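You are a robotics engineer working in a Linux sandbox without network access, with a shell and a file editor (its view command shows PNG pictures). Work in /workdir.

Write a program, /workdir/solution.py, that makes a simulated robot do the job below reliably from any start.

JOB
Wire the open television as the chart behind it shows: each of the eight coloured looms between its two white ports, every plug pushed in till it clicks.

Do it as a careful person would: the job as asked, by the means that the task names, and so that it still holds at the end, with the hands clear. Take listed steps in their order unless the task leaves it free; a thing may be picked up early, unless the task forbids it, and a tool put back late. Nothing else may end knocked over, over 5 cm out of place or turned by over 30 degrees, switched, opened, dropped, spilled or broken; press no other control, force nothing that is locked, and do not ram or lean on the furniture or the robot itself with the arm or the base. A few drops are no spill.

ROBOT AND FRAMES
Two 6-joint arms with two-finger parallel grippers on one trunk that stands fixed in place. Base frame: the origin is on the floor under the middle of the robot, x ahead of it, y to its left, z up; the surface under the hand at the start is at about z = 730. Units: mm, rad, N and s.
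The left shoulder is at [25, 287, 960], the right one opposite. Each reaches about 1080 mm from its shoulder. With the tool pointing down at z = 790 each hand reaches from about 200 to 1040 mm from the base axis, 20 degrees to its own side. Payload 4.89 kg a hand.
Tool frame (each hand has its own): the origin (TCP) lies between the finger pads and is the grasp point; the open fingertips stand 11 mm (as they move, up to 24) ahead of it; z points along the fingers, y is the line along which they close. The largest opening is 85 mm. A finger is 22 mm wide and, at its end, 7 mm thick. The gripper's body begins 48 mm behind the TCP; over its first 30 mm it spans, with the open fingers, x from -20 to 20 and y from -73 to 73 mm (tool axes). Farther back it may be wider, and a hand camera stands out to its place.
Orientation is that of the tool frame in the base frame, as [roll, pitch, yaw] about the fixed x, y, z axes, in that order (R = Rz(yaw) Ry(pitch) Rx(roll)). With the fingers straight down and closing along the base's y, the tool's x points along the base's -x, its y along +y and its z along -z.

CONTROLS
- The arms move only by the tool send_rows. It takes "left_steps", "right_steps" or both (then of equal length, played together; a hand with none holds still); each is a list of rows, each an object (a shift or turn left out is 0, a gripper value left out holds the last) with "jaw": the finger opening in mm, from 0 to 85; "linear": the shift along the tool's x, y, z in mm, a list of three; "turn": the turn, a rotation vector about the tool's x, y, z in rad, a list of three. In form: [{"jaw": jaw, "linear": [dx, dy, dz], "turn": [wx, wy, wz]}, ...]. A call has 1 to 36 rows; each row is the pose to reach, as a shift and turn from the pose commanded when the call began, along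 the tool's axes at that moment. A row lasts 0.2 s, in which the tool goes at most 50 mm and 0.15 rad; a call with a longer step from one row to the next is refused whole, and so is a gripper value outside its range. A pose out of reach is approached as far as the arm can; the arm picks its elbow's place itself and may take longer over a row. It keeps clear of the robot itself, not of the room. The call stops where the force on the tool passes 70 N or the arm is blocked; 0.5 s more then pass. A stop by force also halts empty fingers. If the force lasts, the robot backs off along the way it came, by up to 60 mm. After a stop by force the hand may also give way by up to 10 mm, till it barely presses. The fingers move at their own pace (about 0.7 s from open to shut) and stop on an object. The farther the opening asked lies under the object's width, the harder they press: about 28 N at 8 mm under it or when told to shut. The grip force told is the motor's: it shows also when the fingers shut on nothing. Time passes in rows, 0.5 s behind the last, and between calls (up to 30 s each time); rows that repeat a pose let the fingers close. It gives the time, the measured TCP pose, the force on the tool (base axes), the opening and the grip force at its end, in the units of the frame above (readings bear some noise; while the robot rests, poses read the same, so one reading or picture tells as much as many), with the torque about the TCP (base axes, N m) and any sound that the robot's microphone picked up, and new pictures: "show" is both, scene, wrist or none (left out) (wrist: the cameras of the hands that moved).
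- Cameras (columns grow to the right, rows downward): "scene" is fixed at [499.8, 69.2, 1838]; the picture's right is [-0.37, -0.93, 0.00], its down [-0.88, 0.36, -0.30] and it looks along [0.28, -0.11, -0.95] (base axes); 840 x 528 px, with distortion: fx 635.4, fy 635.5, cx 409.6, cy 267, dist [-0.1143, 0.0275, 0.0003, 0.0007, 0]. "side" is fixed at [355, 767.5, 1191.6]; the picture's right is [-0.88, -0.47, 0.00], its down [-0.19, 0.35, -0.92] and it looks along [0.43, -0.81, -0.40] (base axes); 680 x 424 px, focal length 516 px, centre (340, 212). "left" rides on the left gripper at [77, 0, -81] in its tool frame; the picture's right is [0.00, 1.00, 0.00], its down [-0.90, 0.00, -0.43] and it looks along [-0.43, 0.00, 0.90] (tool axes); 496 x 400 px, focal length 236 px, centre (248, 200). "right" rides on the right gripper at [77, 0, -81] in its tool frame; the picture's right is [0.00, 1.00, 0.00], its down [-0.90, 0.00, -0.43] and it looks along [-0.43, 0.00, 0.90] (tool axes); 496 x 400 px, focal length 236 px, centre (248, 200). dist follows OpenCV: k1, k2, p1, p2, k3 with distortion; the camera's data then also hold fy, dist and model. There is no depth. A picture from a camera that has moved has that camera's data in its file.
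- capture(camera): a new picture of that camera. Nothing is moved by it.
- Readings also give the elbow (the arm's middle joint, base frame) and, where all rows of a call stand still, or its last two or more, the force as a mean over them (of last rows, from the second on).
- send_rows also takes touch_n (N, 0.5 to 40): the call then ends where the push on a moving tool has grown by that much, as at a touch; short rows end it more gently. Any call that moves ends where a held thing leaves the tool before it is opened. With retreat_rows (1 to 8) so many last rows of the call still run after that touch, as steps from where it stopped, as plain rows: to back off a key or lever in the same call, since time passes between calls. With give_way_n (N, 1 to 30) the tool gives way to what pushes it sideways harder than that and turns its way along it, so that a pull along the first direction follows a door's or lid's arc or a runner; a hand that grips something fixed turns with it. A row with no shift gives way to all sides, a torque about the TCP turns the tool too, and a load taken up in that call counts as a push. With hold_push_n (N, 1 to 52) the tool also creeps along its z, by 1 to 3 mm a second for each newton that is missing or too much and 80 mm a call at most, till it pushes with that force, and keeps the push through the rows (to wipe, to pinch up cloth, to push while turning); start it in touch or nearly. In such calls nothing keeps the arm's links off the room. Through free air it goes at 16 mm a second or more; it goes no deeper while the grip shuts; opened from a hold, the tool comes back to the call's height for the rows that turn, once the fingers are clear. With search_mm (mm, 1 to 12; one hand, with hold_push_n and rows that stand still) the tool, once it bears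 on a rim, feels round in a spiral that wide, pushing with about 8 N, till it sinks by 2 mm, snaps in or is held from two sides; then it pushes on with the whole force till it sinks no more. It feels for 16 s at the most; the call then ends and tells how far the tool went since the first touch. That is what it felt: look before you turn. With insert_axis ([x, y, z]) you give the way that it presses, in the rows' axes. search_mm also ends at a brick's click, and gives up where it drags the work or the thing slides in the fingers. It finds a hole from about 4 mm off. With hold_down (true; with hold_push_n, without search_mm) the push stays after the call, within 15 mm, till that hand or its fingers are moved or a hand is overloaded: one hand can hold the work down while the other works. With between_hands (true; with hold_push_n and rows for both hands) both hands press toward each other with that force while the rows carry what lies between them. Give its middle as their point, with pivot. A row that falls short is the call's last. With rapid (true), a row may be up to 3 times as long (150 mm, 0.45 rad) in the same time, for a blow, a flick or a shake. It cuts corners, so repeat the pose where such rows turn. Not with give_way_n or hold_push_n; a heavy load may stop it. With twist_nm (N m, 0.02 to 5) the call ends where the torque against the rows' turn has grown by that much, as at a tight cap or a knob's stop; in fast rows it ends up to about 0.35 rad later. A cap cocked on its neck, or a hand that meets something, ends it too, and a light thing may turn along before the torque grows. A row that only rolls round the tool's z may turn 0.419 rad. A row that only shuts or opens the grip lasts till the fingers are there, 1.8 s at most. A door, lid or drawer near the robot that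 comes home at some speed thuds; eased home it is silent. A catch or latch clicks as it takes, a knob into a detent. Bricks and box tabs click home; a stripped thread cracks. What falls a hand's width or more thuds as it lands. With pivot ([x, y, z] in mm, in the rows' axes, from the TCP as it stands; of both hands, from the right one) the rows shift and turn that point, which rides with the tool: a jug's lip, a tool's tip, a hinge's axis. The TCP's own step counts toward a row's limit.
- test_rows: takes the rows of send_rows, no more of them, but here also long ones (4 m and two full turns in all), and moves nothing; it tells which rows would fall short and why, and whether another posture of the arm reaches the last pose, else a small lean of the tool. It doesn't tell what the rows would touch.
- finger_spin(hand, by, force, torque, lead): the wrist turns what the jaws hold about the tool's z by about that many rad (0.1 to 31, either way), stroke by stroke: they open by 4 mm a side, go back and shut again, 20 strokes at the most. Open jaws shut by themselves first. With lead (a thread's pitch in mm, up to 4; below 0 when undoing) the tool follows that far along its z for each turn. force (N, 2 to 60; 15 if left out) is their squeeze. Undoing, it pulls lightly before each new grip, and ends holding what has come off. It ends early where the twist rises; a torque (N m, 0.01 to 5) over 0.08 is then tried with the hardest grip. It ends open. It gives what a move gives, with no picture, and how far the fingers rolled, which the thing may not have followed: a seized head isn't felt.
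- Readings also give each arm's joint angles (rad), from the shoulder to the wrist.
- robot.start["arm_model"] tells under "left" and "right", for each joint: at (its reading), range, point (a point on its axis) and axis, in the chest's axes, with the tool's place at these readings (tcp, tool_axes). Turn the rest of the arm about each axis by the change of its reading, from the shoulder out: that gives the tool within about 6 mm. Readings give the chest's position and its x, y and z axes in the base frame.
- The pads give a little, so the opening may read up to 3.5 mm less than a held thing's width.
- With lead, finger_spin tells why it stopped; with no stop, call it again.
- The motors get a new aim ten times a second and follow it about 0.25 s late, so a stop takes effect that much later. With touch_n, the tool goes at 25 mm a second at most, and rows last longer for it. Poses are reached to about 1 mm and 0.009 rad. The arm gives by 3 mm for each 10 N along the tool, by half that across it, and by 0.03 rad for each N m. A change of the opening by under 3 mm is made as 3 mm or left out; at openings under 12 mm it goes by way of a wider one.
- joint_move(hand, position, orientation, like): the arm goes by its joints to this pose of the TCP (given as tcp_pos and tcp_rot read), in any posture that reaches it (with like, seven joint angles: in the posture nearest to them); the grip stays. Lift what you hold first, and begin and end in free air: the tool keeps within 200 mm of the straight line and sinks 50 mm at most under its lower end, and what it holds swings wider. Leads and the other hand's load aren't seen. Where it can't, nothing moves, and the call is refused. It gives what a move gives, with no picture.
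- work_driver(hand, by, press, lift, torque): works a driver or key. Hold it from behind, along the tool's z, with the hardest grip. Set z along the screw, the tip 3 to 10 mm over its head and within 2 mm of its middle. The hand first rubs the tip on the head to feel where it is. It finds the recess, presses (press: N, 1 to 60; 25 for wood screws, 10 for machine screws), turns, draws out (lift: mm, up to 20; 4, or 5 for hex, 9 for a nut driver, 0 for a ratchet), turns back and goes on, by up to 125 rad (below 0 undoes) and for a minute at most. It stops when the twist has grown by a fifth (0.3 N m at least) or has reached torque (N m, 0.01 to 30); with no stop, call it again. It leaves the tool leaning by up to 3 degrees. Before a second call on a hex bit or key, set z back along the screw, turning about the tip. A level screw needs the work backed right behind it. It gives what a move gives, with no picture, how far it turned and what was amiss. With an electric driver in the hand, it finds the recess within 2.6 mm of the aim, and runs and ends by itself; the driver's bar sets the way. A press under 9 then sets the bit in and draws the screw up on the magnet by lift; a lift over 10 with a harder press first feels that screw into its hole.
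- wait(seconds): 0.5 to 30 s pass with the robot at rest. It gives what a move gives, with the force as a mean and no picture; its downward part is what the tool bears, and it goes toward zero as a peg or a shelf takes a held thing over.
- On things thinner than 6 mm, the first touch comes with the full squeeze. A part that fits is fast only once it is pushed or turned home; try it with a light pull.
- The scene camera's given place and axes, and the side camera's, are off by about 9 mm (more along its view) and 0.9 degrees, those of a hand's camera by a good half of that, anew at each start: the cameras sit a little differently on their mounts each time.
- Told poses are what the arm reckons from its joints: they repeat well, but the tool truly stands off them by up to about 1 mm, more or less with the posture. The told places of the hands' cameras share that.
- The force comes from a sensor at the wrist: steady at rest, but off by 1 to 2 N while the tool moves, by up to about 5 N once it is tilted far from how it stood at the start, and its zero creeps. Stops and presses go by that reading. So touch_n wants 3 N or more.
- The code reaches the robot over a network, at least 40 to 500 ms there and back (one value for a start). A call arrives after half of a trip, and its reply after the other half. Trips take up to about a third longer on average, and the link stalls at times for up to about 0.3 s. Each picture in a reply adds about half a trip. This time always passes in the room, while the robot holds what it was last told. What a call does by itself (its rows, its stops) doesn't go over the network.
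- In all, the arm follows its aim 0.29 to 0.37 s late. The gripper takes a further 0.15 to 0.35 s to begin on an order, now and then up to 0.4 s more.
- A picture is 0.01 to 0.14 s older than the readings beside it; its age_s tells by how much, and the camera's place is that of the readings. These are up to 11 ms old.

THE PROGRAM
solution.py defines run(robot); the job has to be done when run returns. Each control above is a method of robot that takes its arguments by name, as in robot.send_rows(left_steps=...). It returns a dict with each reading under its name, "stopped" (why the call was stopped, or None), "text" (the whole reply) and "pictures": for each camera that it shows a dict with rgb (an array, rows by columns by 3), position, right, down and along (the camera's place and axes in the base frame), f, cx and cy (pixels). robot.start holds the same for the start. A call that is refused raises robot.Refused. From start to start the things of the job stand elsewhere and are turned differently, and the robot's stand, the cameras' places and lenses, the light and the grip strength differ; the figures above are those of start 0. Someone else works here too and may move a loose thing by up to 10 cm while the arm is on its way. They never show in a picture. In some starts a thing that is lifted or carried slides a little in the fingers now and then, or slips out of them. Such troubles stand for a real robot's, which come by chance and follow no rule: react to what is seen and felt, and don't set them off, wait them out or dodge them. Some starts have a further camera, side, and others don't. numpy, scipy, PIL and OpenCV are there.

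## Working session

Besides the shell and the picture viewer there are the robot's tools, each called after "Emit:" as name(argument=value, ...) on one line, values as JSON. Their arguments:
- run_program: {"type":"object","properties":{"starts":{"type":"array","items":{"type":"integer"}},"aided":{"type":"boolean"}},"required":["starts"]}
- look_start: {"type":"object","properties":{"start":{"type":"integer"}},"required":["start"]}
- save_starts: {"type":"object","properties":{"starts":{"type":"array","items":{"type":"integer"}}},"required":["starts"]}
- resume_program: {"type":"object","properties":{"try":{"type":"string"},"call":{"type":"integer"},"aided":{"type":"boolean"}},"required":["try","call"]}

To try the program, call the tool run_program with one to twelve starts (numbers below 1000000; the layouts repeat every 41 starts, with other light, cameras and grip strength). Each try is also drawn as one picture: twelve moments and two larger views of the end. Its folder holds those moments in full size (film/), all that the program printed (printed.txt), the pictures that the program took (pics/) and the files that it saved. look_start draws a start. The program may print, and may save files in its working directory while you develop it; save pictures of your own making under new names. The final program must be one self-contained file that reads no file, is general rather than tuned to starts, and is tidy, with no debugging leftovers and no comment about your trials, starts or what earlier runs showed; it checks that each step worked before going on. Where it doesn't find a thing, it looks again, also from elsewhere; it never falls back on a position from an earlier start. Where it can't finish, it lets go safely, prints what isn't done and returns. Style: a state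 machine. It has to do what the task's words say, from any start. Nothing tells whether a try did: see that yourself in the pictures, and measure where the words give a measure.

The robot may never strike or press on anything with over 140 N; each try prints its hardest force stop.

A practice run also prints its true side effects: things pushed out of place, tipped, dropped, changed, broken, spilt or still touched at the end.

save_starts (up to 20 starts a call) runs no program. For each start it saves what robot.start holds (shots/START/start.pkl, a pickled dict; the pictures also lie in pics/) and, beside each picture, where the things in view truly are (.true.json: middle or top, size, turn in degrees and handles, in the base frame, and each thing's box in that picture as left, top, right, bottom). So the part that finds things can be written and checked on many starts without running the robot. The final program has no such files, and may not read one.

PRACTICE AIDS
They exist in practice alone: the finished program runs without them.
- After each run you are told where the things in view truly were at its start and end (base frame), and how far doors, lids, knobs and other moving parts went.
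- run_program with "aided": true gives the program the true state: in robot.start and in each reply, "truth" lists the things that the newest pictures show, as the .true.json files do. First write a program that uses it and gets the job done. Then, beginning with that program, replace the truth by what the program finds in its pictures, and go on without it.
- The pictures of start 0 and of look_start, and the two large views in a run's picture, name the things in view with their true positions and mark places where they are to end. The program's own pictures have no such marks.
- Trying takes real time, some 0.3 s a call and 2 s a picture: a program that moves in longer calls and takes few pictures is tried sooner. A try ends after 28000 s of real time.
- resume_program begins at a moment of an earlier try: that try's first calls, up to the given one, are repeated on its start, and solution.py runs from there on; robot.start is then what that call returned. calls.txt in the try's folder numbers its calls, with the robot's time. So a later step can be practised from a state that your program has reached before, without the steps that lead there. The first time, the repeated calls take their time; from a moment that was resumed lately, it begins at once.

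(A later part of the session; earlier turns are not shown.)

```bash
cd /workdir/dev; cat parts/p9.py; cat tail.py; cat lib.py
```

```text
# ----------------------------------------------------------------- looking

def aimed(hand, orientation, target, angles, length):
    """The tool frame whose camera sees a target from this far, at these
    angles forward and sideways from the fingers; and the line of sight."""
    sight = orientation[:3, :3] @ (-np.tan(angles[0]), np.tan(angles[1]), 1)
    sight /= norm(sight)
    eye = (orientation @ hand.mount)[:3, 3]
    return shifted(orientation, target - length * sight - eye), sight


def close_viewpoints(grip, obstacles):
    """Two tool frames near a grip that see its piece from different angles."""
    hand, target = grip.hand, grip.piece[:3, 3]
    upright = tool_frame(target + 80 * UP, hand.coordinates(grip.tool)[3])
    options = []
    for (cost, orientation), angles in itertools.product(
            ((0, grip.tool), (0.3, upright), (0.4, hand.stretched(upright))),
            ((0.02, 0), (0.12, 0.4), (0.12, -0.4), (0.25, 0), (0.45, 0), (0.62, 0))):
        for length in (145, 165, 190, 220):
            tool, sight = aimed(hand, orientation, target, angles, length)
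            if (sight[2] < -0.65 and tool[2, 3] > target[2] + 45 and hand.reaches(tool, 12)
                    and obstacles.gap(hand, tool, JAW_OPEN) > 14):
                options.append((cost + abs(angles[1]) + length / 100, sight, tool))
                break

    def drawback(pair):
        (cost, sight, _), (other_cost, other_sight, _) = pair
        return cost + other_cost + 5 * max(0.0, 0.6 - norm(sight - other_sight))

    pair = min(itertools.combinations(options, 2), key=drawback, default=())
    return [tool for _, _, tool in pair]


# Where to look from, for each area: x, y, z and the way the camera looks.
LOOKOUTS = {
    "pan": ((0, 0, 890, AWAY),),
    "left": ((20, 410, 880, RIGHTWARD), (20, 290, 880, RIGHTWARD)),
    "right": ((20, -400, 880, LEFTWARD), (20, -290, 880, LEFTWARD)),
    "pan, closer": ((-10, 130, 870, AWAY), (-10, -130, 870, AWAY), (-30, 0, 870, TOWARD)),
    "edges": ((-110, 330, 890, AWAY), (70, 330, 890, AWAY), (-110, 0, 890, AWAY),
              (-110, -330, 890, AWAY), (70, -330, 890, AWAY)),
}
PORT_LOOKOUTS = ((-35, -150, 850, AWAY), (-35, -50, 850, AWAY), (75, -60, 850, AWAY),
                 (75, 65, 850, AWAY), (-35, 50, 850, AWAY), (-35, 150, 850, AWAY))
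# For the left hand, mirrored for the right: x, y, z, yaw and lean.
CALIBRATION_POSES = ((-20, 90, 960, -0.26, 0.17), (-60, 120, 890, -1.4, 0),
                     (-30, 150, 860, -2.44, 0), (-50, 110, 870, 1.05, 0),
                     (-10, 130, 860, 0, 0.35))
# In the base frame.
SEARCH_SPOTS = ((660, 20, 1030), (600, -100, 1080), (660, 200, 1060), (560, 60, 1120))
SEARCH_AREA = (400, 1200, -750, 550)
PARKING = (400, 340, 1060)


# ------------------------------------------------------- the state machine

class State(Enum):
    FIND_SET = auto()
    CALIBRATE = auto()
    SURVEY = auto()
    PLAN = auto()
    INSPECT = auto()
    GRASP = auto()
    CARRY = auto()
    ALIGN = auto()
    INSERT = auto()
    PUT_DOWN = auto()
    TURN_OVER = auto()
    RELEASE = auto()
    VERIFY = auto()
    FINISH = auto()


MOST_ATTEMPTS = 20
PUSHES = (20, 24, 32)
CRUISE = 850.0


class Wiring:
    """Each state is the method of its name and returns the next state."""

    def __init__(self, robot):
        self.hands = [Hand(robot, "left"), Hand(robot, "right")]
        self.hand = self.hands[0]
        self.layout = Layout()
        self.stale = ["right", "pan", "left"]
        self.plan_made = self.holding = None
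        self.failures = []
        self.attempts, self.shifts = Counter(), Counter()
        self.searches = self.checks = self.pushes = 0

    def step(self, state):
        try:
            return getattr(self, state.name.lower())()
        except self.hand.robot.Refused as refusal:
            print(f"The robot refused a call in {state.name}: {refusal}")
            return None if state is State.FINISH else State.FINISH

    # Moving an empty hand

    def park(self, hand):
        spot = tool_frame(np.multiply(PARKING, (1, hand.sign, 1)))
        self.steer(hand, hand.base_to_tv @ spot, JAW_OPEN)

    def travel(self, hand, goal, jaw=JAW_OPEN):
        """Only one hand is over the bench at a time."""
        if hand is not self.hand:
            self.park(self.hand)
        self.hand = hand
        return self.steer(hand, goal, jaw)

    def steer(self, hand, goal, jaw):
        """Take the shortest of three ways that is clear."""
        def raised(tool):
            return shifted(tool, max(0.0, CRUISE - tool[2, 3]) * UP)

        def in_the_open(tool):
            x, y, z, yaw = hand.coordinates(tool)[:4]
            return tool_frame((min(x, -20), max(y, -360), max(z, CRUISE + 30)), yaw)

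        here, obstacles = hand.tool, Obstacles(self.layout)
        widest = max(jaw, hand.jaw)
        gap = min(12.0, *(obstacles.gap(hand, tool, widest) - 1 for tool in (here, goal)))
        for way in ([], [raised(here), raised(goal)],
                    [raised(here), in_the_open(here), in_the_open(goal), raised(goal)]):
            if obstacles.passes(hand, [here, *way, goal], widest, gap):
                break
        return hand.move(*way, goal, jaw=jaw, hold=1)

    def look_from(self, x, y, z, yaw):
        """A picture by the hand that is best placed to take it."""
        tool = tool_frame((x, y, z), yaw)
        hand = min(self.hands, key=lambda hand: (
            not hand.reaches(tool), hand.sign * y < -200, hand is not self.hand))
        self.travel(hand, hand.stretched(tool))
        return hand.look()

    # Getting ready

    def find_set(self):
        left, right = self.hands
        right.move(tool_frame(np.multiply(PARKING, (1, -1, 1))), jaw=JAW_OPEN)
        for spot in SEARCH_SPOTS:
            left.move(tool_frame(spot), jaw=JAW_OPEN, hold=1)
            place, share = find_boards(left.look(), SEARCH_AREA,
                                       np.radians(np.arange(-20, 21, 2)))
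            if share > 0.35:
                for hand in self.hands:
                    hand.base_to_tv, hand.surroundings = inv(place), Obstacles(self.layout)
                return State.CALIBRATE
        print("The television was not found.")
        return State.FINISH

    def calibrate(self):
        sightings = []
        for hand in self.hands:
            views = []
            for x, y, z, yaw, lean in CALIBRATION_POSES:
                self.travel(hand, tool_frame((x, hand.sign * y, z), hand.sign * yaw, lean))
                views.append(hand.look())
                sightings.append(register_widely(views[-1])[0])
                calibrate(self.hands, sightings)
            balance_white(hand, views)
        for _ in range(2):
            sightings = [register(seen.view, [3] * 3 + [0.01] * 3, (3, 2, 1.5, 1.5))
                         for seen in sightings]
            miss = calibrate(self.hands, sightings)
        if miss < 0.5:
            return State.SURVEY
        self.searches += 1
        if self.searches < 3:
            return State.CALIBRATE
        print("The cameras could not be calibrated.")
        return State.FINISH

    # Choosing

    def survey(self):
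        for area in dict.fromkeys(self.stale):
            for lookout in LOOKOUTS[area]:
                self.layout.update(Colours(self.look_from(*lookout)))
        self.stale = []
        return State.PLAN

    def ranking(self):
        """The unwired looms: one that is begun first, then in their best
        order, but each after those that lie on it."""
        layout, order = self.layout, []

        def enter(loom, waiting):
            if loom not in order and loom not in waiting:
                for upper in [] if layout.seats(loom) else layout.covers(loom):
                    enter(upper, waiting + [loom])
                order.append(loom)

        for loom in sorted(filter(layout.open_ports, LOOMS), key=lambda loom: not layout.seats(loom)):
            enter(loom, [])
        return [loom for loom in order if self.attempts[loom] < MOST_ATTEMPTS]

    def plan_for(self, loom, hands, near=None):
        return Planner(self.layout, loom, self.failures).best(hands, near, self.shifts[loom])

    def plan(self):
        self.layout.trace_cords()
        looms = self.ranking()
        if not looms:
            return State.VERIFY
        for loom in looms:
            if not self.layout.loose(loom) and self.searches < 2:
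                break
            self.plan_made = self.plan_for(loom, self.hands)
            if self.plan_made:
                self.attempts[loom] += 1
                return State.INSPECT
        self.searches += 1
        self.stale = ["pan, closer"] if self.searches == 1 else list(LOOKOUTS)
        return State.SURVEY if self.searches < 4 else State.VERIFY

    def inspect(self):
        """Look at the chosen piece from close by, and plan its grip anew."""
        grip = self.plan_made.grip
        pictures = []
        for tool in close_viewpoints(grip, Obstacles(self.layout)):
            self.travel(grip.hand, tool)
            pictures.append(Colours(grip.hand.look()))
        for colours in sorted(pictures, key=lambda colours: colours.view.camera[2, 2]):
            self.layout.update(colours)
        plug = grip.plug and pictures and measure_plug(pictures, grip.loom, grip.piece)
        if plug:
            self.layout.add(plug)
        self.layout.trace_cords()
        if pictures and (plug or not grip.plug):
            self.plan_made = self.plan_for(grip.loom, [grip.hand], grip.piece)
            if self.plan_made and self.plan_made.grip.plug in (plug, None):
                return State.GRASP
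        return self.setback(grip)

    def setback(self, grip):
        self.failures.append(grip)
        self.stale.append(area_of(grip.piece))
        return State.SURVEY

    # Handling

    def grasp(self):
        grip = self.plan_made.grip
        hand, up = grip.hand, along_pads(grip.tool)
        self.travel(hand, shifted(grip.tool, 40 * up), grip.jaw)
        hand.move(shifted(grip.tool, 10 * up), hold=1, touch_n=6)
        hand.move(grip.tool, touch_n=4, hold=1)
        if (hand.tool[2, 3] < grip.tool[2, 3] + 2
                or grip.plug and bite(grip.plug, hand.tool) > 0.3):
            hand.set_jaw(0)
            self.holding = grip
            grip.held = inv(hand.tool) @ grip.piece
            self.stale, self.pushes = ["pan", area_of(grip.piece)], 0
            if grip.plug:
                grip.held = centred(grip.held)
                if abs(hand.jaw - 2 * PLUG_HALF) < 1.6:
                    return State.TURN_OVER
            if self.holds(grip):
                if grip.plug:
                    self.measure_held(hand.look(), grip)
                return State.CARRY if self.plan_made.legs else State.INSERT
        self.let_go()
        return self.setback(grip)

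    @staticmethod
    def holds(grip):
        jaw = grip.hand.jaw
        return -0.9 < jaw - grip.width < 2 if grip.plug else 0.8 < jaw < 7

    @staticmethod
    def measure_held(view, grip):
        """Find where the plug sits in the fingers.  One picture tells little
        about depth, so small changes along the line of sight are ignored."""
        colours, expected = Colours(view), view.tool @ grip.held
        firm, firm_met = fit_plug([colours], grip.loom, expected,
                                  [0.5, 0.4, 0.4, 0.01, 0.015, 0.015], (2, 1.5, 1.5), True)
        slid, slid_met = fit_plug([colours], grip.loom, expected,
                                  [3, 0.4, 3, 0.05, 0.15, 0.015], (6, 4, 3, 2, 1.5, 1.5), True)
        plug = slid if slid_met > firm_met + 0.12 else firm
        sight = (expected - view.camera)[:3, 3]
        sight /= norm(sight)
        depth = np.clip((plug - expected)[:3, 3] @ sight, -3, 3)
        grip.held = inv(view.tool) @ shifted(plug, -depth * sight)

    def carry(self):
        plan = self.plan_made
        grip, hand = plan.grip, plan.grip.hand
        self.layout.forget(grip.loom)
        for leg in plan.legs:
            options = {} if leg.hanging else {"touch_n": 9}
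            arrived = hand.move(*plan.tools(leg), step=32, hold=2, **options)
            if not self.holds(grip):
                self.stale = ["pan", "left", "right"]
                return State.RELEASE
            if not arrived:
                return State.PUT_DOWN
        return State.ALIGN if plan.port else State.RELEASE

    def align(self):
        """See the plug and its port in one picture, and bring them in line."""
        grip, port = self.plan_made.grip, self.plan_made.port
        hand = grip.hand
        view = hand.look()
        self.measure_held(view, grip)
        view.cover(plug_corners(grip.loom, view.tool @ grip.held, 1))
        for loom in LOOMS:
            for seat in self.layout.seats(loom):
                view.cover(plug_corners(loom, shifted(seat, -7 * seat[:3, 0]), 1))
        register(view, [0.7] * 3 + [0.003] * 3, (2, 1.5, 1.5), 230)
        grip.held = view.correction @ grip.held
        if Obstacles(self.layout).cost(hand, grip.carrying(port.seat(1)), grip.width) == np.inf:
            return State.PUT_DOWN
        if not hand.move(grip.carrying(port.seat(HOVER_SHORT - 1)), hold=1, touch_n=6):
            return State.PUT_DOWN
        hand.move(grip.carrying(port.seat(8.5)), hold=1)
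        return State.INSERT

    def insert(self):
        """Feel for the mouth and push, harder each time, till it clicks."""
        grip, port = self.plan_made.grip, self.plan_made.port
        hand, inward = grip.hand, heading(port.inward)
        clicks = hand.heard.count("snap")
        if self.holds(grip):
            hand.send([{}] * 3, hold_push_n=PUSHES[self.pushes], search_mm=4,
                      insert_axis=(inward @ hand.tool[:3, :3]).tolist(),
                      pivot=apply(grip.held, (PLUG_NOSE - 0.5, 0, 0)).tolist())
        if hand.heard.count("snap") > clicks:
            self.layout.forget(grip.loom)
            self.layout.seated.add(port)
            self.searches = 0
            return State.RELEASE
        self.pushes += 1
        hand.move(grip.carrying(port.seat(HOVER_SHORT)), step=6)
        hand.move(grip.carrying(hover(port)), hold=1)
        if self.holds(grip) and self.pushes < len(PUSHES):
            return State.ALIGN
        return State.PUT_DOWN

    def put_down(self):
        """Lay what is held on a free spot nearby, to take it up afresh."""
        self.failures.append(self.plan_made.grip)
        if self.plan_made.grip.hand.jaw > 0.8:
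            self.lower((0,))
        return State.RELEASE

    def turn_over(self):
        """A plug that is held by its faces is let go nearly flat."""
        way = -np.copysign(0.95, roll_of(self.plan_made.grip.plug.frame))
        self.failures.append(self.plan_made.grip)
        self.lower((way, -way, 0))
        return State.RELEASE

    def lower(self, rolls):
        """Bring what is held to the floor, with the first roll that has room."""
        grip = self.plan_made.grip
        hand, planner = grip.hand, Planner(self.layout, grip.loom, self.failures)
        self.layout.forget(grip.loom)
        jaw, start = hand.jaw + RELEASE_PLAY, hand.tool @ grip.held
        places = planner.resting_places(grip, start, (0, 25, 50, 80))[:40]
        for roll, (_, goal) in itertools.product(rolls, places):
            tool = over_floor(grip.carrying(goal @ frame(roll=roll)), (jaw,),
                              floor_height(*goal[:2, 3]) + TIP_GAP)
            way = [shifted(end, (max(start[2, 3] + 10, goal[2, 3] + 25) - piece[2, 3]) * UP)
                   for end, piece in ((hand.tool, start), (tool, goal))]
            if hand.reaches(tool) and planner.obstacles.passes(hand, [*way, tool], jaw):
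                hand.move(*way, tool, touch_n=8)
                return

    def release(self):
        plan = self.plan_made
        self.let_go()
        self.shifts[plan.grip.loom] += plan.port is None
        return State.VERIFY if "pop" in plan.grip.hand.heard else State.SURVEY

    def let_go(self):
        """Open the fingers a little, if they are shut, and draw them clear."""
        hand = self.hand
        if self.holding:
            hand.set_jaw(max(hand.jaw + RELEASE_PLAY, 12))
            self.holding = None
        hand.move(shifted(hand.tool, 45 * along_pads(hand.tool)), step=25)

    # Ending

    def verify(self):
        """See that every plug which has clicked still sits in its port."""
        pictures = [Colours(self.look_from(*lookout)) for lookout in PORT_LOOKOUTS]
        for hand in self.hands:
            hand.heard = ""
        loosened = [port for loom in LOOMS for port in loom.ports
                    if port in self.layout.seated and stands_out(pictures, loom, port) > 2.2]
        self.layout.seated -= set(loosened)
        self.checks += bool(loosened)
        self.stale.append("pan")
        work_left = self.ranking() and self.searches < 4 and self.checks < 8
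        return State.SURVEY if work_left else State.FINISH

    def finish(self):
        for loom in LOOMS:
            for port in self.layout.open_ports(loom):
                print(f"Not done: the {loom.name} loom is not plugged into {port.name}.")
        if self.holding:
            self.lower((0,))
            self.let_go()
        self.park(self.hand)


def area_of(piece):
    x, y, _ = piece[:3, 3]
    return "pan" if within(CASE, x, y) else "left" if y > 0 else "right"


def run(robot):
    wiring, state = Wiring(robot), State.FIND_SET
    while state:
        state = wiring.step(state)


# ======================= practice tail =======================
import pickle, time, traceback, copy
np.set_printoptions(suppress=True, precision=2, linewidth=200)
_LOG = open('log.txt', 'w'); _N = dict(call=0, view=0, t=0.0, state='')
def log(*a):
    print(f"[{_N['call']} {_N['t']:.0f}s]", *a, file=_LOG, flush=True)
def _rpy(T): return np.degrees(Rotation.from_matrix(T[:3, :3]).as_euler('ZYX'))
def _pose(T): return f'{T[:3,3].round(1)}{_rpy(T).round(1)}'
class _Spy:
    def __init__(s, robot): s.robot = robot; s.start = robot.start; s.Refused = robot.Refused; s.truth = []
    def send_rows(s, **k):
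        _N['call'] += 1; r = s.robot.send_rows(**k); _N['t'] = r['time']; s.last = r; return r
    def capture(s, **k):
        _N['call'] += 1; r = s.robot.capture(**k); s.truth = r.get('truth', []); return r
_send, _look = Hand.send, Hand.look
def _send2(h, rows, **o):
    f0 = h.force; ok = _send(h, rows, **o); r = h.robot.last
    if h.stopped or r.get('heard') or _N['state'] in ('INSERT', 'GRASP', 'PUT_DOWN', 'ALIGN', 'CARRY', 'RELEASE', 'TURN_OVER'):
        c = h.coordinates(h.tool)
        log('   ', h.side[0], len(rows), ' '.join(f'{k[:5]}{v}' for k, v in o.items() if k not in ('insert_axis', 'pivot')), c[:3].round(1), np.degrees(c[3:]).round(1), 'F', h.force.round(1), 'jaw', h.jaw, r.get('heard') or '', (h.stopped or '').split('): ')[-1][:50], *[l[-22:] for l in r['text'].split('\n') if 'first touch' in l])
    return ok
def _look2(h):
    v = _look(h); _N['view'] += 1
    pickle.dump(dict(side=h.side, rgb=np.uint8(v.rgb), lens=v.lens, tool=v.tool_in_base, jaw=v.jaw, truth=h.robot.truth), open('v%03d_%s.pkl' % (_N['view'], _N['state']), 'wb'))
    if _N['state'] not in ('CALIBRATE',): log('    view', _N['view'], h.side[0], v.tool[:3, 3].round())
    return v
Hand.send, Hand.look = _send2, _look2
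def _wrap(name, show):
    f = globals()[name]
    def g(*a, **k):
        r = f(*a, **k); show(r, *a, **k); return r
    globals()[name] = g
def _truth(h, loom, P):
    ts = [t for t in h.robot.truth if t['name'] == loom.name + ' plug']
    if not ts: return ''
    t = min(ts, key=lambda t: norm(apply(h.base_to_tv, t['centre']) - P[:3, 3]))
    return f"TRUE d{(apply(h.base_to_tv, t['centre']) - P[:3, 3]).round(1)} yaw{t.get('yaw', 0) + 90} tilt{t.get('tilt')}"
_wrap('measure_plug', lambda r, pics, loom, near: log('    measured', r and (_pose(r.frame), float(round(r.score, 2)), _truth(pics[0].view.hand, loom, r.frame))))
def _held(r, pics, loom, guess, slack, reaches=(), held=False):
    if held: log('    held', slack[0], difference(guess, r[0]) * (1, 1, 1, 57, 57, 57), round(r[1], 2), _truth(pics[0].view.hand, loom, r[0]))
_wrap('fit_plug', _held)
_wrap('register', lambda r, v, *a: _N['state'] == 'ALIGN' and log('    register', difference(np.eye(4), v.correction) * (1, 1, 1, 57, 57, 57), r.sought, round(r.share_met(inv(v.camera)), 2)))
_wrap('calibrate', lambda r, *a: log('    miss', round(r, 2)))
_wrap('stands_out', lambda r, pics, loom, port: log('    out', loom.name, port.name, round(r, 2)))
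def _desc(p):
    if p is None: return None
    g = p.grip; c = g.hand.coordinates(g.tool); e = p.legs[-1].frames if p.legs else [g.piece] * 2
    return f"{g.loom.name} {g.hand.side[0]} {'plug' if g.plug else 'cord'} {_pose(g.piece)} tool{np.degrees(c[3:]).round()} jaw{g.jaw:.0f} b{bite(g.plug, g.tool) if g.plug else 0:.2f} gc{g.cost:.1f} -> {p.port.name if p.port else e[-1][:2,3].round()} lay{np.degrees(yaw_of(e[1])):.0f} c{p.cost:.1f}"
_Spy.__reduce__ = lambda s: (dict, ())
def _snapshot(w, state):
    L = w.layout
    d = dict(hands=[{k: v for k, v in vars(h).items() if k not in ('robot', 'surroundings')} for h in w.hands], hand=w.hands.index(w.hand), labels=np.int8(L.labels),
             seated=[(i, j) for i, l in enumerate(LOOMS) for j, p in enumerate(l.ports) if p in L.seated], plugs=[(LOOMS.index(p.loom), p.frame, p.score) for p in L.plugs],
             plain={k: copy.deepcopy(v) for k, v in vars(w).items() if isinstance(v, (int, float, list, bool)) and k not in ('hands', 'failures')},
             failures=[(LOOMS.index(g.loom), g.piece, g.tool) for g in w.failures],
             counters={k: {LOOMS.index(l): n for l, n in v.items()} for k, v in vars(w).items() if isinstance(v, Counter)}, state=state.name, n=dict(_N))
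    import zlib
    open('s%04d_%s.pk' % (_N['call'], state.name), 'wb').write(zlib.compress(pickle.dumps(d)))
def _restore(path, robot):
    import zlib
    d = pickle.loads(zlib.decompress(open(path, 'rb').read())); w = Wiring.__new__(Wiring); w.hands = []
    for v in d['hands']:
        h = Hand.__new__(Hand); vars(h).update(v); h.robot = robot; h.surroundings = Obstacles(Layout()); w.hands.append(h)
    w.hand = w.hands[d['hand']]; L = w.layout = Layout(); L.labels = d['labels'].astype(int)
    L.seated = {LOOMS[i].ports[j] for i, j in d['seated']}; L.plugs = [Plug(LOOMS[i], f, s) for i, f, s in d['plugs']]
    w.plan_made = w.holding = None; vars(w).update(d['plain']); w.failures = [Grip(None, LOOMS[i], None, p, t, 0, 0) for i, p, t in d.get('failures', [])]
    for k, v in d['counters'].items(): setattr(w, k, Counter({LOOMS[i]: n for i, n in v.items()}))
    _N.update(d['n']); return w, State[d['state']]
RESUME = None; STOP = lambda w, state: False; HOOK = None
def run(robot):
    robot = _Spy(robot); t0 = time.time(); cpu = time.process_time(); notes = []
    w, state = _restore(RESUME, robot) if RESUME else (Wiring(robot), State.FIND_SET)
    try:
        while state and not STOP(w, state):
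            if state in (State.SURVEY, State.PLAN, State.VERIFY): _snapshot(w, state)
            _N['state'] = state.name; log(state.name, len(w.layout.seated), w.stale if state is State.SURVEY else '')
            new = (HOOK and HOOK(w, state)) or w.step(state)
            if state is State.CALIBRATE: pickle.dump((w.hands[0].base_to_tv, [(h.mount, h.gain) for h in w.hands]), open('cal.pkl', 'wb'))
            if state is State.SURVEY: log('    plugs', ' '.join(f'{p.loom.name}{p.frame[:2,3].round()}{p.score:.1f}' for p in w.layout.plugs))
            if state in (State.PLAN, State.INSPECT) and new in (State.INSPECT, State.GRASP): log('    plan', _desc(w.plan_made))
            usual = dict(FIND_SET='CALIBRATE', CALIBRATE='SURVEY', SURVEY='PLAN', PLAN='INSPECT VERIFY', INSPECT='GRASP', GRASP='CARRY', CARRY='ALIGN', ALIGN='INSERT', INSERT='RELEASE', PUT_DOWN='RELEASE', TURN_OVER='RELEASE', RELEASE='SURVEY', VERIFY='FINISH')
            if state is State.CARRY and new is State.RELEASE and not w.plan_made.port and w.holds(w.plan_made.grip):
                notes.append(f"{_N['call']}:shift({w.plan_made.grip.loom.name})"); log('!!', notes[-1])
            elif new and new.name not in usual.get(state.name, new.name):
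                notes.append(f"{_N['call']}:{state.name}>{new.name}({w.plan_made.grip.loom.name if w.plan_made else ''})"); log('!!', notes[-1])
            state = new
    except Exception:
        log(traceback.format_exc()); print(traceback.format_exc()[-900:])
    s = f"seated {len(w.layout.seated)} sim {_N['t']:.0f}s real {time.time()-t0:.0f}s cpu {time.process_time()-cpu:.0f}s " + ' '.join(notes)
    log('END', s); print(s[:900])
import glob,sys,time
from u import *
src=''.join(open(f).read() for f in sorted(glob.glob('/workdir/dev/parts/p*.py')))
open('/tmp/_sol.py','w').write(src)
exec(compile(src,'/tmp/_sol.py','exec'))
np.set_printoptions(suppress=True,precision=3,linewidth=170)
class Fake:
    def __init__(s,n): s.start=load(n)
def oldview(hand,run,n):
    c=pk(run,n); r=c['rot']
    return View(hand,np.float32(c['rgb']),(c['f'],c['cx'],c['cy']),frame(c['tcp'],r[2],r[1],r[0]),c['jaw'])
def canvas(view,k=2,gamma=0.8): return np.ascontiguousarray(np.uint8(up(np.float32(np.clip(view.rgb/255,0,1)**gamma*255),k).clip(0,255)))
def line(im,a,b,k,col): cv2.line(im,tuple(np.int32(((np.array(a)+.5)*k-.5)*8)),tuple(np.int32(((np.array(b)+.5)*k-.5)*8)),col,1,cv2.LINE_AA,3)
def wire(im,view,C,k,col=(255,255,0)):
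    P=view.project(C)
    if (apply(inv(view.camera),C)[:,2]<10).any(): return
    for i in range(8):
        for b in (1,2,4):
            if not i&b: line(im,P[i],P[i|b],k,col)
def dots(im,P,k,col,r=1):
    for p in P: cv2.circle(im,tuple(np.int32(((p+.5)*k-.5)*8)),r*8,col,-1,cv2.LINE_AA,3)
def outline(im,mask,k,col):
    cs,_=cv2.findContours(up(np.uint8(mask>0),k,cv2.INTER_NEAREST),cv2.RETR_LIST,cv2.CHAIN_APPROX_NONE); cv2.drawContours(im,cs,-1,col,1)
def session(run,start):
    d=glob.glob(f'/workdir/runs/{run:03d}_start{start}')[0]
    rb=Fake(start%41 if start%41<40 else 0); H={s:Hand(rb,s) for s in ('left','right')}
    b,c=pickle.load(open(d+'/cal.pkl','rb'))
    for h,(m,g) in zip(H.values(),c): h.base_to_tv=b; h.mount=m; h.gain=g; h.robot=rb
    def view(n):
        f=glob.glob(d+'/v%03d*.pkl'%n)[0]; p=pickle.load(open(f,'rb'))
        return View(H[p['side']],np.float32(p['rgb']),p['lens'],p['tool'],p['jaw'])
    if run==9:
        balance_white(H['left'],[view(n) for n in range(2,7)]); balance_white(H['right'],[view(n) for n in range(13,18)])
    return H,view
PAL=np.array([(0,220,0),(150,0,255),(130,70,20),(255,255,0),(255,0,0),(255,140,0),(255,160,220),(0,80,255),(40,40,40)],np.uint8)
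LM={l.name:l for l in LOOMS}
def crop(view,loom,plug,size=300,txt='',mm=26,held=False):
    c=view.project(plug[:3,3]); h=int(mm*view.lens[0]/apply(inv(view.camera),plug[:3,3])[2]); k=size/(2*h)
    M=np.c_[np.eye(2)*k,size/2-c*k]; im=cv2.warpAffine(np.uint8((view.rgb/255)**.8*255),M,(size,size),flags=cv2.INTER_CUBIC)
    e,vis=plug_edges(loom,apply(inv(plug),view.camera[:3,3]),True)
    for p in view.project(apply(plug,e.points[vis])): cv2.circle(im,tuple(np.int32((M@[*p,1])*8)),8,(255,255,255),-1,cv2.LINE_AA,3)
    im=flip(im)
    for i,t in enumerate(txt.split('\n')): im=label(im,t,(3,14+15*i),s=0.42)
    return im
def rpy(T): return np.degrees(Rotation.from_matrix(T[:3,:3]).as_euler('ZYX'))
def showmap(L,k=1,sl=np.s_[:,:]):
    im=np.zeros(L.labels.shape+(3,),np.uint8)+np.where(L.bare,70,30)[...,None].astype(np.uint8)
    im[L.labels==UNSEEN]//=2
    for i in range(8): im[L.labels==i]=PAL[i]
    im=np.ascontiguousarray(up(im,k,cv2.INTER_NEAREST))
    px=lambda P:((np.asarray(P)[...,:2]-L.points[0,0,:2])/CELL)[...,::-1]
    for l,c in L.cords.items():
        q=px(c)
        for a,b in zip(q[::4],q[2::4]): line(im,a,b,k,(255,255,255))
    for l in LOOMS:
        for e in L.ends(l):
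            w=l.width/2; q=px(apply(e,[(-12.5,-w,0),(5.5,-w,0),(16,0,0),(5.5,w,0),(-12.5,w,0),(-12.5,-w,0)]))
            for a,b in zip(q,q[1:]): line(im,a,b,k,(255,255,255))
    return flip(im)
```

```bash
cd /workdir/dev; cat parts/p7.py parts/p8.py
```

```text
# --------------------------------------------------------------- obstacles

WRIST_RADII = (64.0, 64.0, 64.0)


@lru_cache(maxsize=None)
def gripper_spheres(jaw):
    """Middles and radii: points on the fingers, balls for body and camera."""
    weights = [(np.outer((1 - u, u), np.outer((1 - v, v), (1 - w, w)))).ravel()
               for u in (0, 0.5) for v, w in ((0, 0), (1, 0), *[(i / 4, 1) for i in range(5)])]
    points = np.vstack([np.array(weights) @ piece for piece in finger_pieces(jaw)])
    balls = np.array([(0, 0, -95, 42), (0, 0, -135, 46), (0, 0, -180, 46),
                      (82, 0, -92, 34), (50, 0, -125, 28)], float)
    return np.vstack([points, balls[:, :3]]), np.r_[np.zeros(len(points)), balls[:, 3]]


def fixed_boxes():
    """The room and the set as boxes, each a frame and its half sizes.  The
    floors are sunk a little, since the fingertips work right above them."""
    x0, x1, y0, y1 = CASE
    rim = [((x0, PAN_AREA[0], y0, y1), BENCH, PAN), ((PAN_AREA[1], x1, y0, y1), BENCH, PAN),
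           ((x0, x1, y0, PAN_AREA[2]), BENCH, PAN), ((x0, x1, PAN_AREA[3], y1), BENCH, PAN)]
    room = [(BENCH_AREA, 0, BENCH - 6), (CASE, BENCH, PAN - 6),
            *[(wall, 0, 2500) for wall in (BACK_WALL, RIGHT_WALL, DOOR)]]
    for (x0, x1, y0, y1), foot, top in (*SOLIDS, *rim, *room):
        low, high = np.array([x0, y0, foot]), np.array([x1, y1, top])
        yield frame((low + high) / 2), (high - low) / 2
    chart = frame((CHART_FOOT, 0, BENCH), pitch=np.arctan(CHART_SLOPE))
    yield chart @ frame((40, 0, 165)), np.array([40, CHART_HALF + 3, 165])


class Obstacles:
    """All that a hand has to keep clear of."""

    def __init__(self, layout, apart_from=None):
        plugs = [(loom, seat) for loom in LOOMS for seat in layout.seats(loom)]
        plugs += [(plug.loom, plug.frame) for plug in layout.plugs if plug is not apart_from]
        boxes = [*fixed_boxes(), *[(place, (PLUG_NOSE, loom.width / 2, PLUG_HALF))
                                   for loom, place in plugs]]
        self.inverses = inv(np.array([place for place, _ in boxes]))
        self.halves = np.array([half for _, half in boxes], float)

    def gap(self, hand, tool, jaw):
        """How near the hand and the wrist come to anything."""
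        middles, radii = gripper_spheres(round(jaw))
        middles = np.vstack([apply(tool, middles), hand.posture(tool)[3]])
        local = self.inverses[:, :3, :3] @ middles.T + self.inverses[:, :3, 3:]
        outside = np.maximum(np.abs(local) - self.halves[..., None], 0)
        gaps = np.sqrt((outside ** 2).sum(axis=1).min(axis=0))
        return (gaps - np.r_[radii, WRIST_RADII]).min()

    def cost(self, hand, tool, jaw):
        """Nothing where the hand has room; infinite where it cannot be."""
        if not hand.reaches(tool):
            return np.inf
        gap = self.gap(hand, tool, jaw)
        return np.inf if gap < 0.4 else 0.5 * max(0.0, 3 - gap)

    def passes(self, hand, waypoints, jaw, gap=0.2):
        return all(self.gap(hand, tool, jaw) >= gap for tool in hand.path(waypoints, 25))


# ------------------------------------------------------------------- grips

# Leans of the hand against a plug, with what they cost, and its rolls.
LEANS = {0: 0, 0.17: 0.25, -0.17: 0.2, 0.33: 0.8, -0.33: 0.6, 0.52: 1.5, -0.52: 1.3,
         0.72: 1.7, -0.68: 2.6, 0.92: 2.6}
ROLLS = (0, 0.1, -0.1, 0.2, -0.2, 0.35, -0.35, 0.5, -0.5, 0.65, -0.65, 0.8, -0.8)
FACES_COST = 5.0
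TIP_GAP = 1.0
RELEASE_PLAY = 6.0
PLAYS = {13: 0, 8: 0.4, 5.5: 1}


@dataclass(eq=False)
class Grip:
    """How a hand takes a piece of a loom: a plug, or a spot on the cord."""
    hand: Hand
    loom: Loom
    plug: Plug | None
    piece: np.ndarray
    tool: np.ndarray
    jaw: float
    cost: float

    def __post_init__(self):
        """The pads bring the piece in line with themselves."""
        self.held = inv(self.tool) @ self.piece
        if self.plug:
            self.held = centred(self.held)

    @property
    def width(self):
        return self.loom.width if self.plug else CORD

    def carrying(self, piece):
        """The tool's frame when the piece is at this one."""
        return piece @ inv(self.held)


def centred(held):
    """A plug's frame in the tool, once it lies flat between the pads."""
    across = np.array([0, np.sign(held[1, 1]), 0])
    along = held[:3, 0] * (1, 0, 1) / np.hypot(held[0, 0], held[2, 0])
    result = frame(held[:3, 3] * (1, 0, 1))
    result[:3, :3] = np.transpose([along, across, np.cross(along, across)])
    return result


def along_pads(tool):
    """The steepest way up that runs along the pads."""
    way = UP - tool[2, 1] * tool[:3, 1]
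    return way / norm(way)


def tip_corners(jaw):
    return box_corners((-11, 11), (-jaw / 2 - 8, jaw / 2 + 8), (fingertip(jaw),))


def leaning(yaw, lean, roll, camera_ahead):
    """A tool frame whose fingers lean toward yaw, the camera on either side."""
    tool = tool_frame((0, 0, 0), yaw, lean, roll)
    return tool @ frame(yaw=np.pi) if camera_ahead else tool


@lru_cache(maxsize=None)
def finger_place(loom, lean, camera_ahead, lift):
    """The tool in a plug's frame: the tips lift above its underside, and as
    far forward as leaves the port free."""
    tool = leaning(0, lean, 0, camera_ahead)
    tip = fingertip(loom.width)
    x, z = np.mgrid[-11:11.1:1.0, tip - 30:tip + 0.1:1.0]
    face = apply(tool, np.dstack([x, 0 * x, z]).reshape(-1, 3))
    rise = lift - PLUG_HALF - face[:, 2].min()
    front = face[face[:, 2] + rise < PORT_TOP - PORT_AXIS + 2, 0].max()
    return shifted(tool, (PLUG_SHOULDER - 3.2 - front, 0, rise))


def bite(plug, tool):
    """The share of a plug's sides that the pads cover, on the poorer side."""
    half = plug.loom.width / 2
    sides = np.stack(np.meshgrid(np.arange(PLUG_REAR + 1, PLUG_SHOULDER, 2), (-half, half),
                                 np.arange(0.5 - PLUG_HALF, PLUG_HALF), indexing="ij"), -1)
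    x, _, z = np.moveaxis(apply(inv(tool) @ plug.frame, sides), -1, 0)
    return ((np.abs(x) < 11) & (z < fingertip(2 * half))).mean(axis=(0, 2)).min()


def over_floor(tool, jaws, floor):
    """The tool, raised so that the fingertips stay above a height."""
    lowest = min(apply(tool, tip_corners(jaw))[:, 2].min() for jaw in jaws)
    return shifted(tool, max(0.0, floor - lowest) * UP)


def cords_in_reach(layout, loom, tool, jaw, piece):
    """How many points of cords lie where the fingers come down and shut."""
    count = 0
    for other, cord in layout.cords.items():
        if other is loom:
            cord = cord[norm(cord - piece[:3, 3], axis=1) > 36]
        local = apply(inv(tool), cord)
        count += np.sum((np.abs(local[:, 0]) < 14) & (np.abs(local[:, 1]) < jaw / 2 + 10)
                        & (local[:, 2] < fingertip(jaw) + 7))
    return count


def plug_grips(layout, plug, hands):
    """The ways to take a plug by its sides, or by its faces if it is tipped."""
    loom, obstacles = plug.loom, Obstacles(layout, plug)
    place = frame(plug.frame[:3, 3], yaw_of(plug.frame), pitch_of(plug.frame))
    floor, tilt = floor_height(*place[:2, 3]), roll_of(plug.frame)
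    rolls = [(roll, 3 * abs(roll) + 12 * max(0.0, abs(tilt - roll) - 0.1), True)
             for roll in ROLLS if abs(tilt - roll) < 0.4]
    if abs(tilt) > 0.6:
        rolls.append((0, FACES_COST, False))
    for hand, lean, ahead in itertools.product(hands, LEANS, (False, True)):
        best = None
        for (roll, cost, by_sides), play in itertools.product(rolls, PLAYS):
            cost, jaw = cost + LEANS[lean] + PLAYS[play], loom.width + play
            if best and best.cost <= cost:
                continue
            rolled, lift = place @ frame(roll=roll), -round(8 * abs(lean))
            deep = rolled @ finger_place(loom, lean, ahead, lift)
            tool = over_floor(deep, (jaw, loom.width), floor + (0 if roll else TIP_GAP))
            if cords_in_reach(layout, loom, tool, jaw, place):
                tool = over_floor(tool, (jaw,), floor + CORD + 0.6)
                cost += 0.4
            lift = round(lift + (tool - deep)[2, 3], 1)
            if lift > 12:
                continue
            tool = rolled @ finger_place(loom, lean, ahead, lift)
            if not hand.reaches(tool, -30):
                break
            if by_sides:
                cost += np.interp(bite(plug, tool), (0.1, 0.25, 0.5), (9, 1, 0), left=np.inf)
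            cost += obstacles.cost(hand, tool, jaw)
            if cost < (best.cost if best else np.inf):
                best = Grip(hand, loom, plug, place, tool, jaw, cost)
        if best:
            yield best


def cord_grips(layout, loom, hands):
    """The ways to take a cord, if need be at a slant, near a loose end."""
    cord, obstacles = layout.cords.get(loom, ()), Obstacles(layout)
    spots = [(index, 1) for index in range(len(cord) - 14, 24, -8)]
    if not layout.seats(loom):
        spots = spots[:6] + [(index, -1) for index in range(14, min(60, len(cord) - 6), 8)]
    for (index, way), hand in itertools.product(spots, hands):
        shown = layout.labels[layout.cells(cord[index - 4:index + 5])]
        if np.mean(shown == LOOMS.index(loom)) < 0.5:
            continue
        piece = frame(cord[index], bearing_of(way * (cord[index + 5] - cord[index - 5])))
        remote = CELL * (len(cord) - index if way > 0 else index)
        grips = []
        for lean, skew, ahead in itertools.product(
                (0, 0.3, -0.3, 0.55, -0.55, 0.8, -0.8), (0, 0.4, -0.4, 0.75, -0.75), (False, True)):
            cost = 0.015 * remote + 2 * abs(lean) + 2 * abs(skew)
            if grips and cost > min(grip.cost for grip in grips):
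                continue
            jaw = 13 + (22 if lean else 30) * abs(skew)
            tool = leaning(yaw_of(piece) + skew, lean, 0, ahead)
            corners = apply(tool, tip_corners(CORD))
            lowest = corners[corners[:, 2] < corners[:, 2].min() + 0.1].mean(axis=0)
            tool = shifted(tool, cord[index] - lowest + (0.3 - CORD / 2) * UP)
            cost += obstacles.cost(hand, tool, jaw)
            if np.isfinite(cost):
                cost += 3 * bool(cords_in_reach(layout, loom, tool, jaw, piece))
                grips.append(Grip(hand, loom, None, piece, tool, jaw, cost))
        yield from sorted(grips, key=lambda grip: grip.cost)[:2]


# ---------------------------------------------------------------- planning

HOVER_SHORT, HOVER_HEIGHT = 12.0, 14.0
OVER_PLUGS, OVER_PARTS = 794.0, 816.0
HANG_BEHIND, LAY_DRAG = 80.0, 28.0
STRIP = -45.0
SHIFT_COST, TRANSFER_COST = 5.0, 3.0


@dataclass
class Leg:
    """A stretch of a route, as frames of the piece that is held.  While the
    loom hangs free, the hand may tilt and turn as its arm needs."""
    frames: list
    hanging: bool = False


@dataclass
class Plan:
    """Carry a piece to a port, or, without a port, put it down elsewhere."""
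    grip: Grip
    legs: list
    port: Port | None
    cost: float

    def tools(self, leg):
        hand = self.grip.hand
        return [hand.stretched(self.grip.carrying(piece)) for piece in leg.frames]


def hover(port):
    return shifted(port.seat(HOVER_SHORT), HOVER_HEIGHT * UP)


def at_height(piece, height):
    return frame((*piece[:2, 3], height), yaw_of(piece))


def sweep(start, goal, turn):
    """Frames from start to goal that turn by the given angle."""
    return [frame(start[:3, 3] + share * (goal - start)[:3, 3], yaw_of(start) + share * turn)
            for share in np.linspace(0, 1, int(abs(turn) / 0.7) + 2)]


def bending(anchor, piece):
    """The angle through which a cord turns from a seated plug to a piece."""
    chord = bearing_of((piece - anchor)[:2, 3] + 15 * heading(yaw_of(anchor))[:2])
    return wrap(chord - yaw_of(anchor) - np.pi) + wrap(yaw_of(piece) - chord)


def shortfall(distances, wanted):
    return float(np.maximum(1 - np.asarray(distances) / wanted, 0).max())


class Planner:
    """Finds the cheapest next step for one loom."""

    def __init__(self, layout, loom, failures):
        self.layout, self.loom, self.failures = layout, loom, failures
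        self.anchor = next(iter(layout.seats(loom)), None)
        self.covers = list(layout.covers(loom).values())
        self.room, self.cord_room = layout.room(loom)
        self.obstacles = Obstacles(layout)
        self.lays = {}

    def best(self, hands, near=None, shifts_done=0):
        """With near, only grips close to that frame are considered."""
        def usable(grips):
            grips = [grip for grip in grips if near is None or distance(grip.piece, near) < 30]
            for grip in grips:
                grip.cost += self.drawback(grip)
            return grips

        grips = usable(grip for plug in self.layout.loose(self.loom)
                       for grip in plug_grips(self.layout, plug, hands))
        plan = self.first_feasible(self.insertions(grips))
        surcharge = 2.0 * shifts_done
        if plan is None or plan.cost > TRANSFER_COST + surcharge:
            plan = self.first_feasible(self.transfers(grips, TRANSFER_COST + surcharge), plan)
        if plan is None or plan.cost > SHIFT_COST + surcharge:
            grips += usable(cord_grips(self.layout, self.loom, hands))
            plan = self.first_feasible(self.shifts(grips, SHIFT_COST + surcharge), plan)
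        return plan

    def drawback(self, grip):
        """The cost of a grip that failed before, or that would draw most of
        the loom through under another."""
        failed = sum(0.6 + (norm(difference(old.tool, grip.tool) * (1, 1, 1, 60, 60, 60)) < 8)
                     for old in self.failures
                     if old.loom is grip.loom and distance(old.piece, grip.piece) < 15)
        under = sum(1 - min(1, norm((point - grip.piece[:3, 3])[:2]) / self.loom.span)
                    for point in self.covers)
        return 2.0 * failed + 2.5 * under

    def first_feasible(self, options, rival=None):
        """Options are a cost, a grip, a port and a function for the legs."""
        for cost, grip, port, legs in sorted(options, key=lambda option: option[0])[:400]:
            if cost >= (rival.cost if rival else np.inf):
                break
            plan = Plan(grip, legs(), port, cost)
            if self.feasible(plan):
                return plan
        return rival

    def feasible(self, plan):
        """Whether the arm can follow without unwinding or meeting anything."""
        grip, hand = plan.grip, plan.grip.hand
        tools = [shifted(grip.tool, 10 * UP)]
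        for leg in plan.legs:
            for tool in plan.tools(leg):
                turn = hand.coordinates(tool)[3] - hand.coordinates(tools[-1])[3]
                if not hand.reaches(tool, -70 if leg.hanging else 0):
                    return False
                if abs(turn) > 2.2 and not leg.hanging:
                    return False
                tools.append(tool)
        return Obstacles(self.layout, grip.plug).passes(hand, tools, grip.width)

    def insertions(self, grips):
        for grip, port in itertools.product(grips, self.layout.open_ports(self.loom)):
            places = port.seat(1.5), port.seat(HOVER_SHORT)
            cost = grip.cost + max(self.obstacles.cost(grip.hand, grip.carrying(place),
                                                       grip.width + RELEASE_PLAY)
                                   for place in places)
            if not grip.hand.reaches(grip.carrying(hover(port))) or cost == np.inf:
                continue
            if norm(difference(port.seat(2), grip.piece)[:3] / (4.5, 2, 2)) < 1:
                yield cost - 2, grip, port, list
            elif self.anchor is not None:
                turn = bending(self.anchor, port.seat()) - bending(self.anchor, grip.piece)
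                for extra, height, loop in ((0, OVER_PLUGS, 0), (0.2, OVER_PARTS, 0),
                                            (4, OVER_PARTS, -2 * np.pi * np.sign(turn))):
                    yield (cost + extra, grip, port,
                           partial(self.lead, grip, hover(port), turn + loop, height))
            else:
                for extra, end in self.lays_for(port):
                    yield cost + extra, grip, port, partial(self.lay, grip, end, hover(port))

    def transfers(self, grips, cost):
        """Lay a free loom on the pan, where either hand can take it."""
        if self.anchor is not None:
            return
        for x, y, yaw in itertools.product((-60, -35), np.arange(-180, 181, 30),
                                           (LEFTWARD, RIGHTWARD)):
            goal = frame((x, y, PAN + PLUG_HALF + 1), yaw)
            extra = (self.landing_cost(goal, 0.97 * self.loom.span)
                     + self.resting_cost(goal) + 0.002 * abs(y))
            for grip in grips if extra < 3 else ():
                if grip.hand.reaches(grip.carrying(goal)):
                    legs = partial(self.lay, grip, shifted(goal, 15 * UP), goal)
                    yield cost + extra + grip.cost, grip, None, legs

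    def shifts(self, grips, cost):
        """Draw a piece a short way, to where its plug will lie free."""
        for grip in sorted(grips, key=lambda grip: grip.cost)[:8]:
            for extra, goal in self.resting_places(grip, grip.piece, (35, 60, 90, 120))[:12]:
                turn = wrap(yaw_of(goal) - yaw_of(grip.piece))
                height = max(grip.piece[2, 3], goal[2, 3]) + 22
                yield cost + extra + grip.cost, grip, None, partial(self.lead, grip, goal, turn, height)

    def resting_places(self, grip, start, ways):
        """Where a held piece could be put down, with costs, cheapest first."""
        places = []
        ends = [inv(grip.piece) @ plug.frame for plug in self.layout.loose(self.loom)]
        end = min(ends, key=lambda end: norm(end[:2, 3]), default=frame((30, 0, 0)))
        if grip.plug or norm(end[:2, 3]) > 0.6 * self.loom.span:
            end = np.eye(4)
        rest = (PLUG_HALF if grip.plug else CORD / 2) + 1.5
        for way, angle, turn in itertools.product(ways, np.arange(0, 6.2, 0.52), (0, 0.6, -0.6)):
            x, y, _ = start[:3, 3] + way * heading(angle)
            goal = frame((x, y, floor_height(x, y) + rest), yaw_of(start) + turn)
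            if self.anchor is not None and not (
                    0.3 < distance(goal @ end, self.anchor) / self.loom.span < 0.85):
                continue
            backward = max(0.0, -np.cos(angle - yaw_of(start)))
            cost = (self.resting_cost(goal @ end) + 0.5 * self.resting_cost(goal) + 0.8 * abs(turn)
                    + way * (0.004 + 0.02 * backward) + 2 * (goal[2, 3] < start[2, 3] - 25))
            if self.room[self.layout.cells(goal[:3, 3])] > 12:
                places.append((cost, goal))
        return sorted(places, key=lambda place: place[0])

    def resting_cost(self, plug):
        """How badly a plug would lie here for being taken up again."""
        x, y, _ = plug[:3, 3]
        cells = self.layout.cells(apply(plug, [(-12, 0, 0), (4, 0, 0)]))
        half = self.loom.width / 2
        remote = 0 if within(PAN_AREA, x, y) else max(0, abs(y) - 350) + max(0, x - 60)
        return (5 * shortfall(self.room[cells], half + 25) + 0.03 * remote
                + 2.5 * shortfall(self.cord_room[cells], half + 12))

    def landing_cost(self, end, length, turn=0.0):
        """How well a loom lands that is laid in a line behind this frame, if
        its far plug comes to rest that far behind.  A turn of the near plug
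        swings the far one aside."""
        def behind(length, aside=0.0):
            return end @ frame((-length, aside, 0))

        touch = behind(0.97 * self.loom.span + LAY_DRAG)
        if not within(PAN_AREA, *touch[:2, 3], -5):
            return np.inf
        line = self.layout.cells([behind(way)[:3, 3] for way in np.arange(30, length, 8)])
        near_plug = self.layout.cells([behind(length - way, 8 * turn)[:3, 3]
                                       for way in (25, 35, 45)])
        landings = [behind(length + along, 12 * turn - 3 + aside) @ frame(yaw=np.pi + turn / 4)
                    for along in (-5, 5) for aside in (-6, 6)]
        return (max(map(self.resting_cost, landings))
                + 5 * shortfall(self.room[self.layout.cells(touch[:3, 3])], 20)
                + 1.5 * shortfall(self.room[line], 8)
                + 0.8 * shortfall(self.cord_room[near_plug], 6))

    def lays_for(self, port):
        """The best frames at which to end laying a loom toward a port.  The
        turn into the port bends the cord, which draws the far plug nearer."""
        if port not in self.lays:
            options, span = [], self.loom.span
            for turn, short, beyond in itertools.product(
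                    np.arange(-1.75, 1.76, 0.07), (24, 36, 48), (0, 25)):
                end = frame(port.seat(short)[:3, 3] + 22 * UP, port.inward + turn)
                end = end @ frame((beyond, 0, 0))
                x, y, _ = apply(inv(end), port.seat()[:3, 3])
                chord = span * (1 - 0.075 * turn ** 2)
                length = min(np.sqrt(chord ** 2 - y ** 2) - x, span)
                cost = 0.25 * abs(turn) + 0.008 * (short - 24) + 0.02 * beyond
                options.append((cost + self.landing_cost(end, length, turn), end))
            self.lays[port] = sorted(options, key=lambda option: option[0])[:8]
        return self.lays[port]

    def lead(self, grip, goal, turn, height):
        """A low route for an end whose loom stays on the floor."""
        across = sweep(at_height(grip.piece, height), at_height(goal, height), turn)
        return [Leg([shifted(grip.piece, 12 * UP), *across, goal])]

    def lay(self, grip, end, goal):
        """Peel the loom off the floor, carry it hanging over the strip, and
        lay it down in a line behind the end frame."""
        span, start = self.loom.span, grip.piece
        drop = span - 28
        others = [plug for plug in self.layout.loose(self.loom) if plug is not grip.plug]
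        tail = (others[0].frame if others else start @ frame((-span, 0, 0)))[:3, 3]
        stretch = norm((start[:3, 3] - tail)[:2])
        way = heading(bearing_of(start[:3, 3] - tail))

        def arc(foot, way, yaw, length, share):
            reach = length - (length - HANG_BEHIND) * share ** 2
            return frame(foot + reach * way + drop * share * UP, yaw)

        lift = [shifted(start, 12 * UP)]
        lift += [arc(tail, way, yaw_of(start), max(stretch, HANG_BEHIND), share)
                 for share in (0.35, 0.7, 1)]
        foot = end @ frame((-0.97 * span - LAY_DRAG, 0, 0))
        foot = at_height(foot, PAN + PLUG_HALF)[:3, 3]
        down = [arc(foot, end[:3, 0], yaw_of(end), 0.97 * span + LAY_DRAG, share)
                for share in (1.1, 0.85, 0.6, 0.35)]
        height = OVER_PARTS + drop
        hub = frame((STRIP, np.clip(start[1, 3], -230, 230), height), yaw_of(start))
        travel = [at_height(lift[-1], height), hub, at_height(down[0], height)]
        turn = wrap(yaw_of(goal) - yaw_of(end))
        finish = sweep(end, at_height(goal, end[2, 3]), turn) + [goal]
        return [Leg(lift, True), Leg(travel, True), Leg(down + finish)]
```

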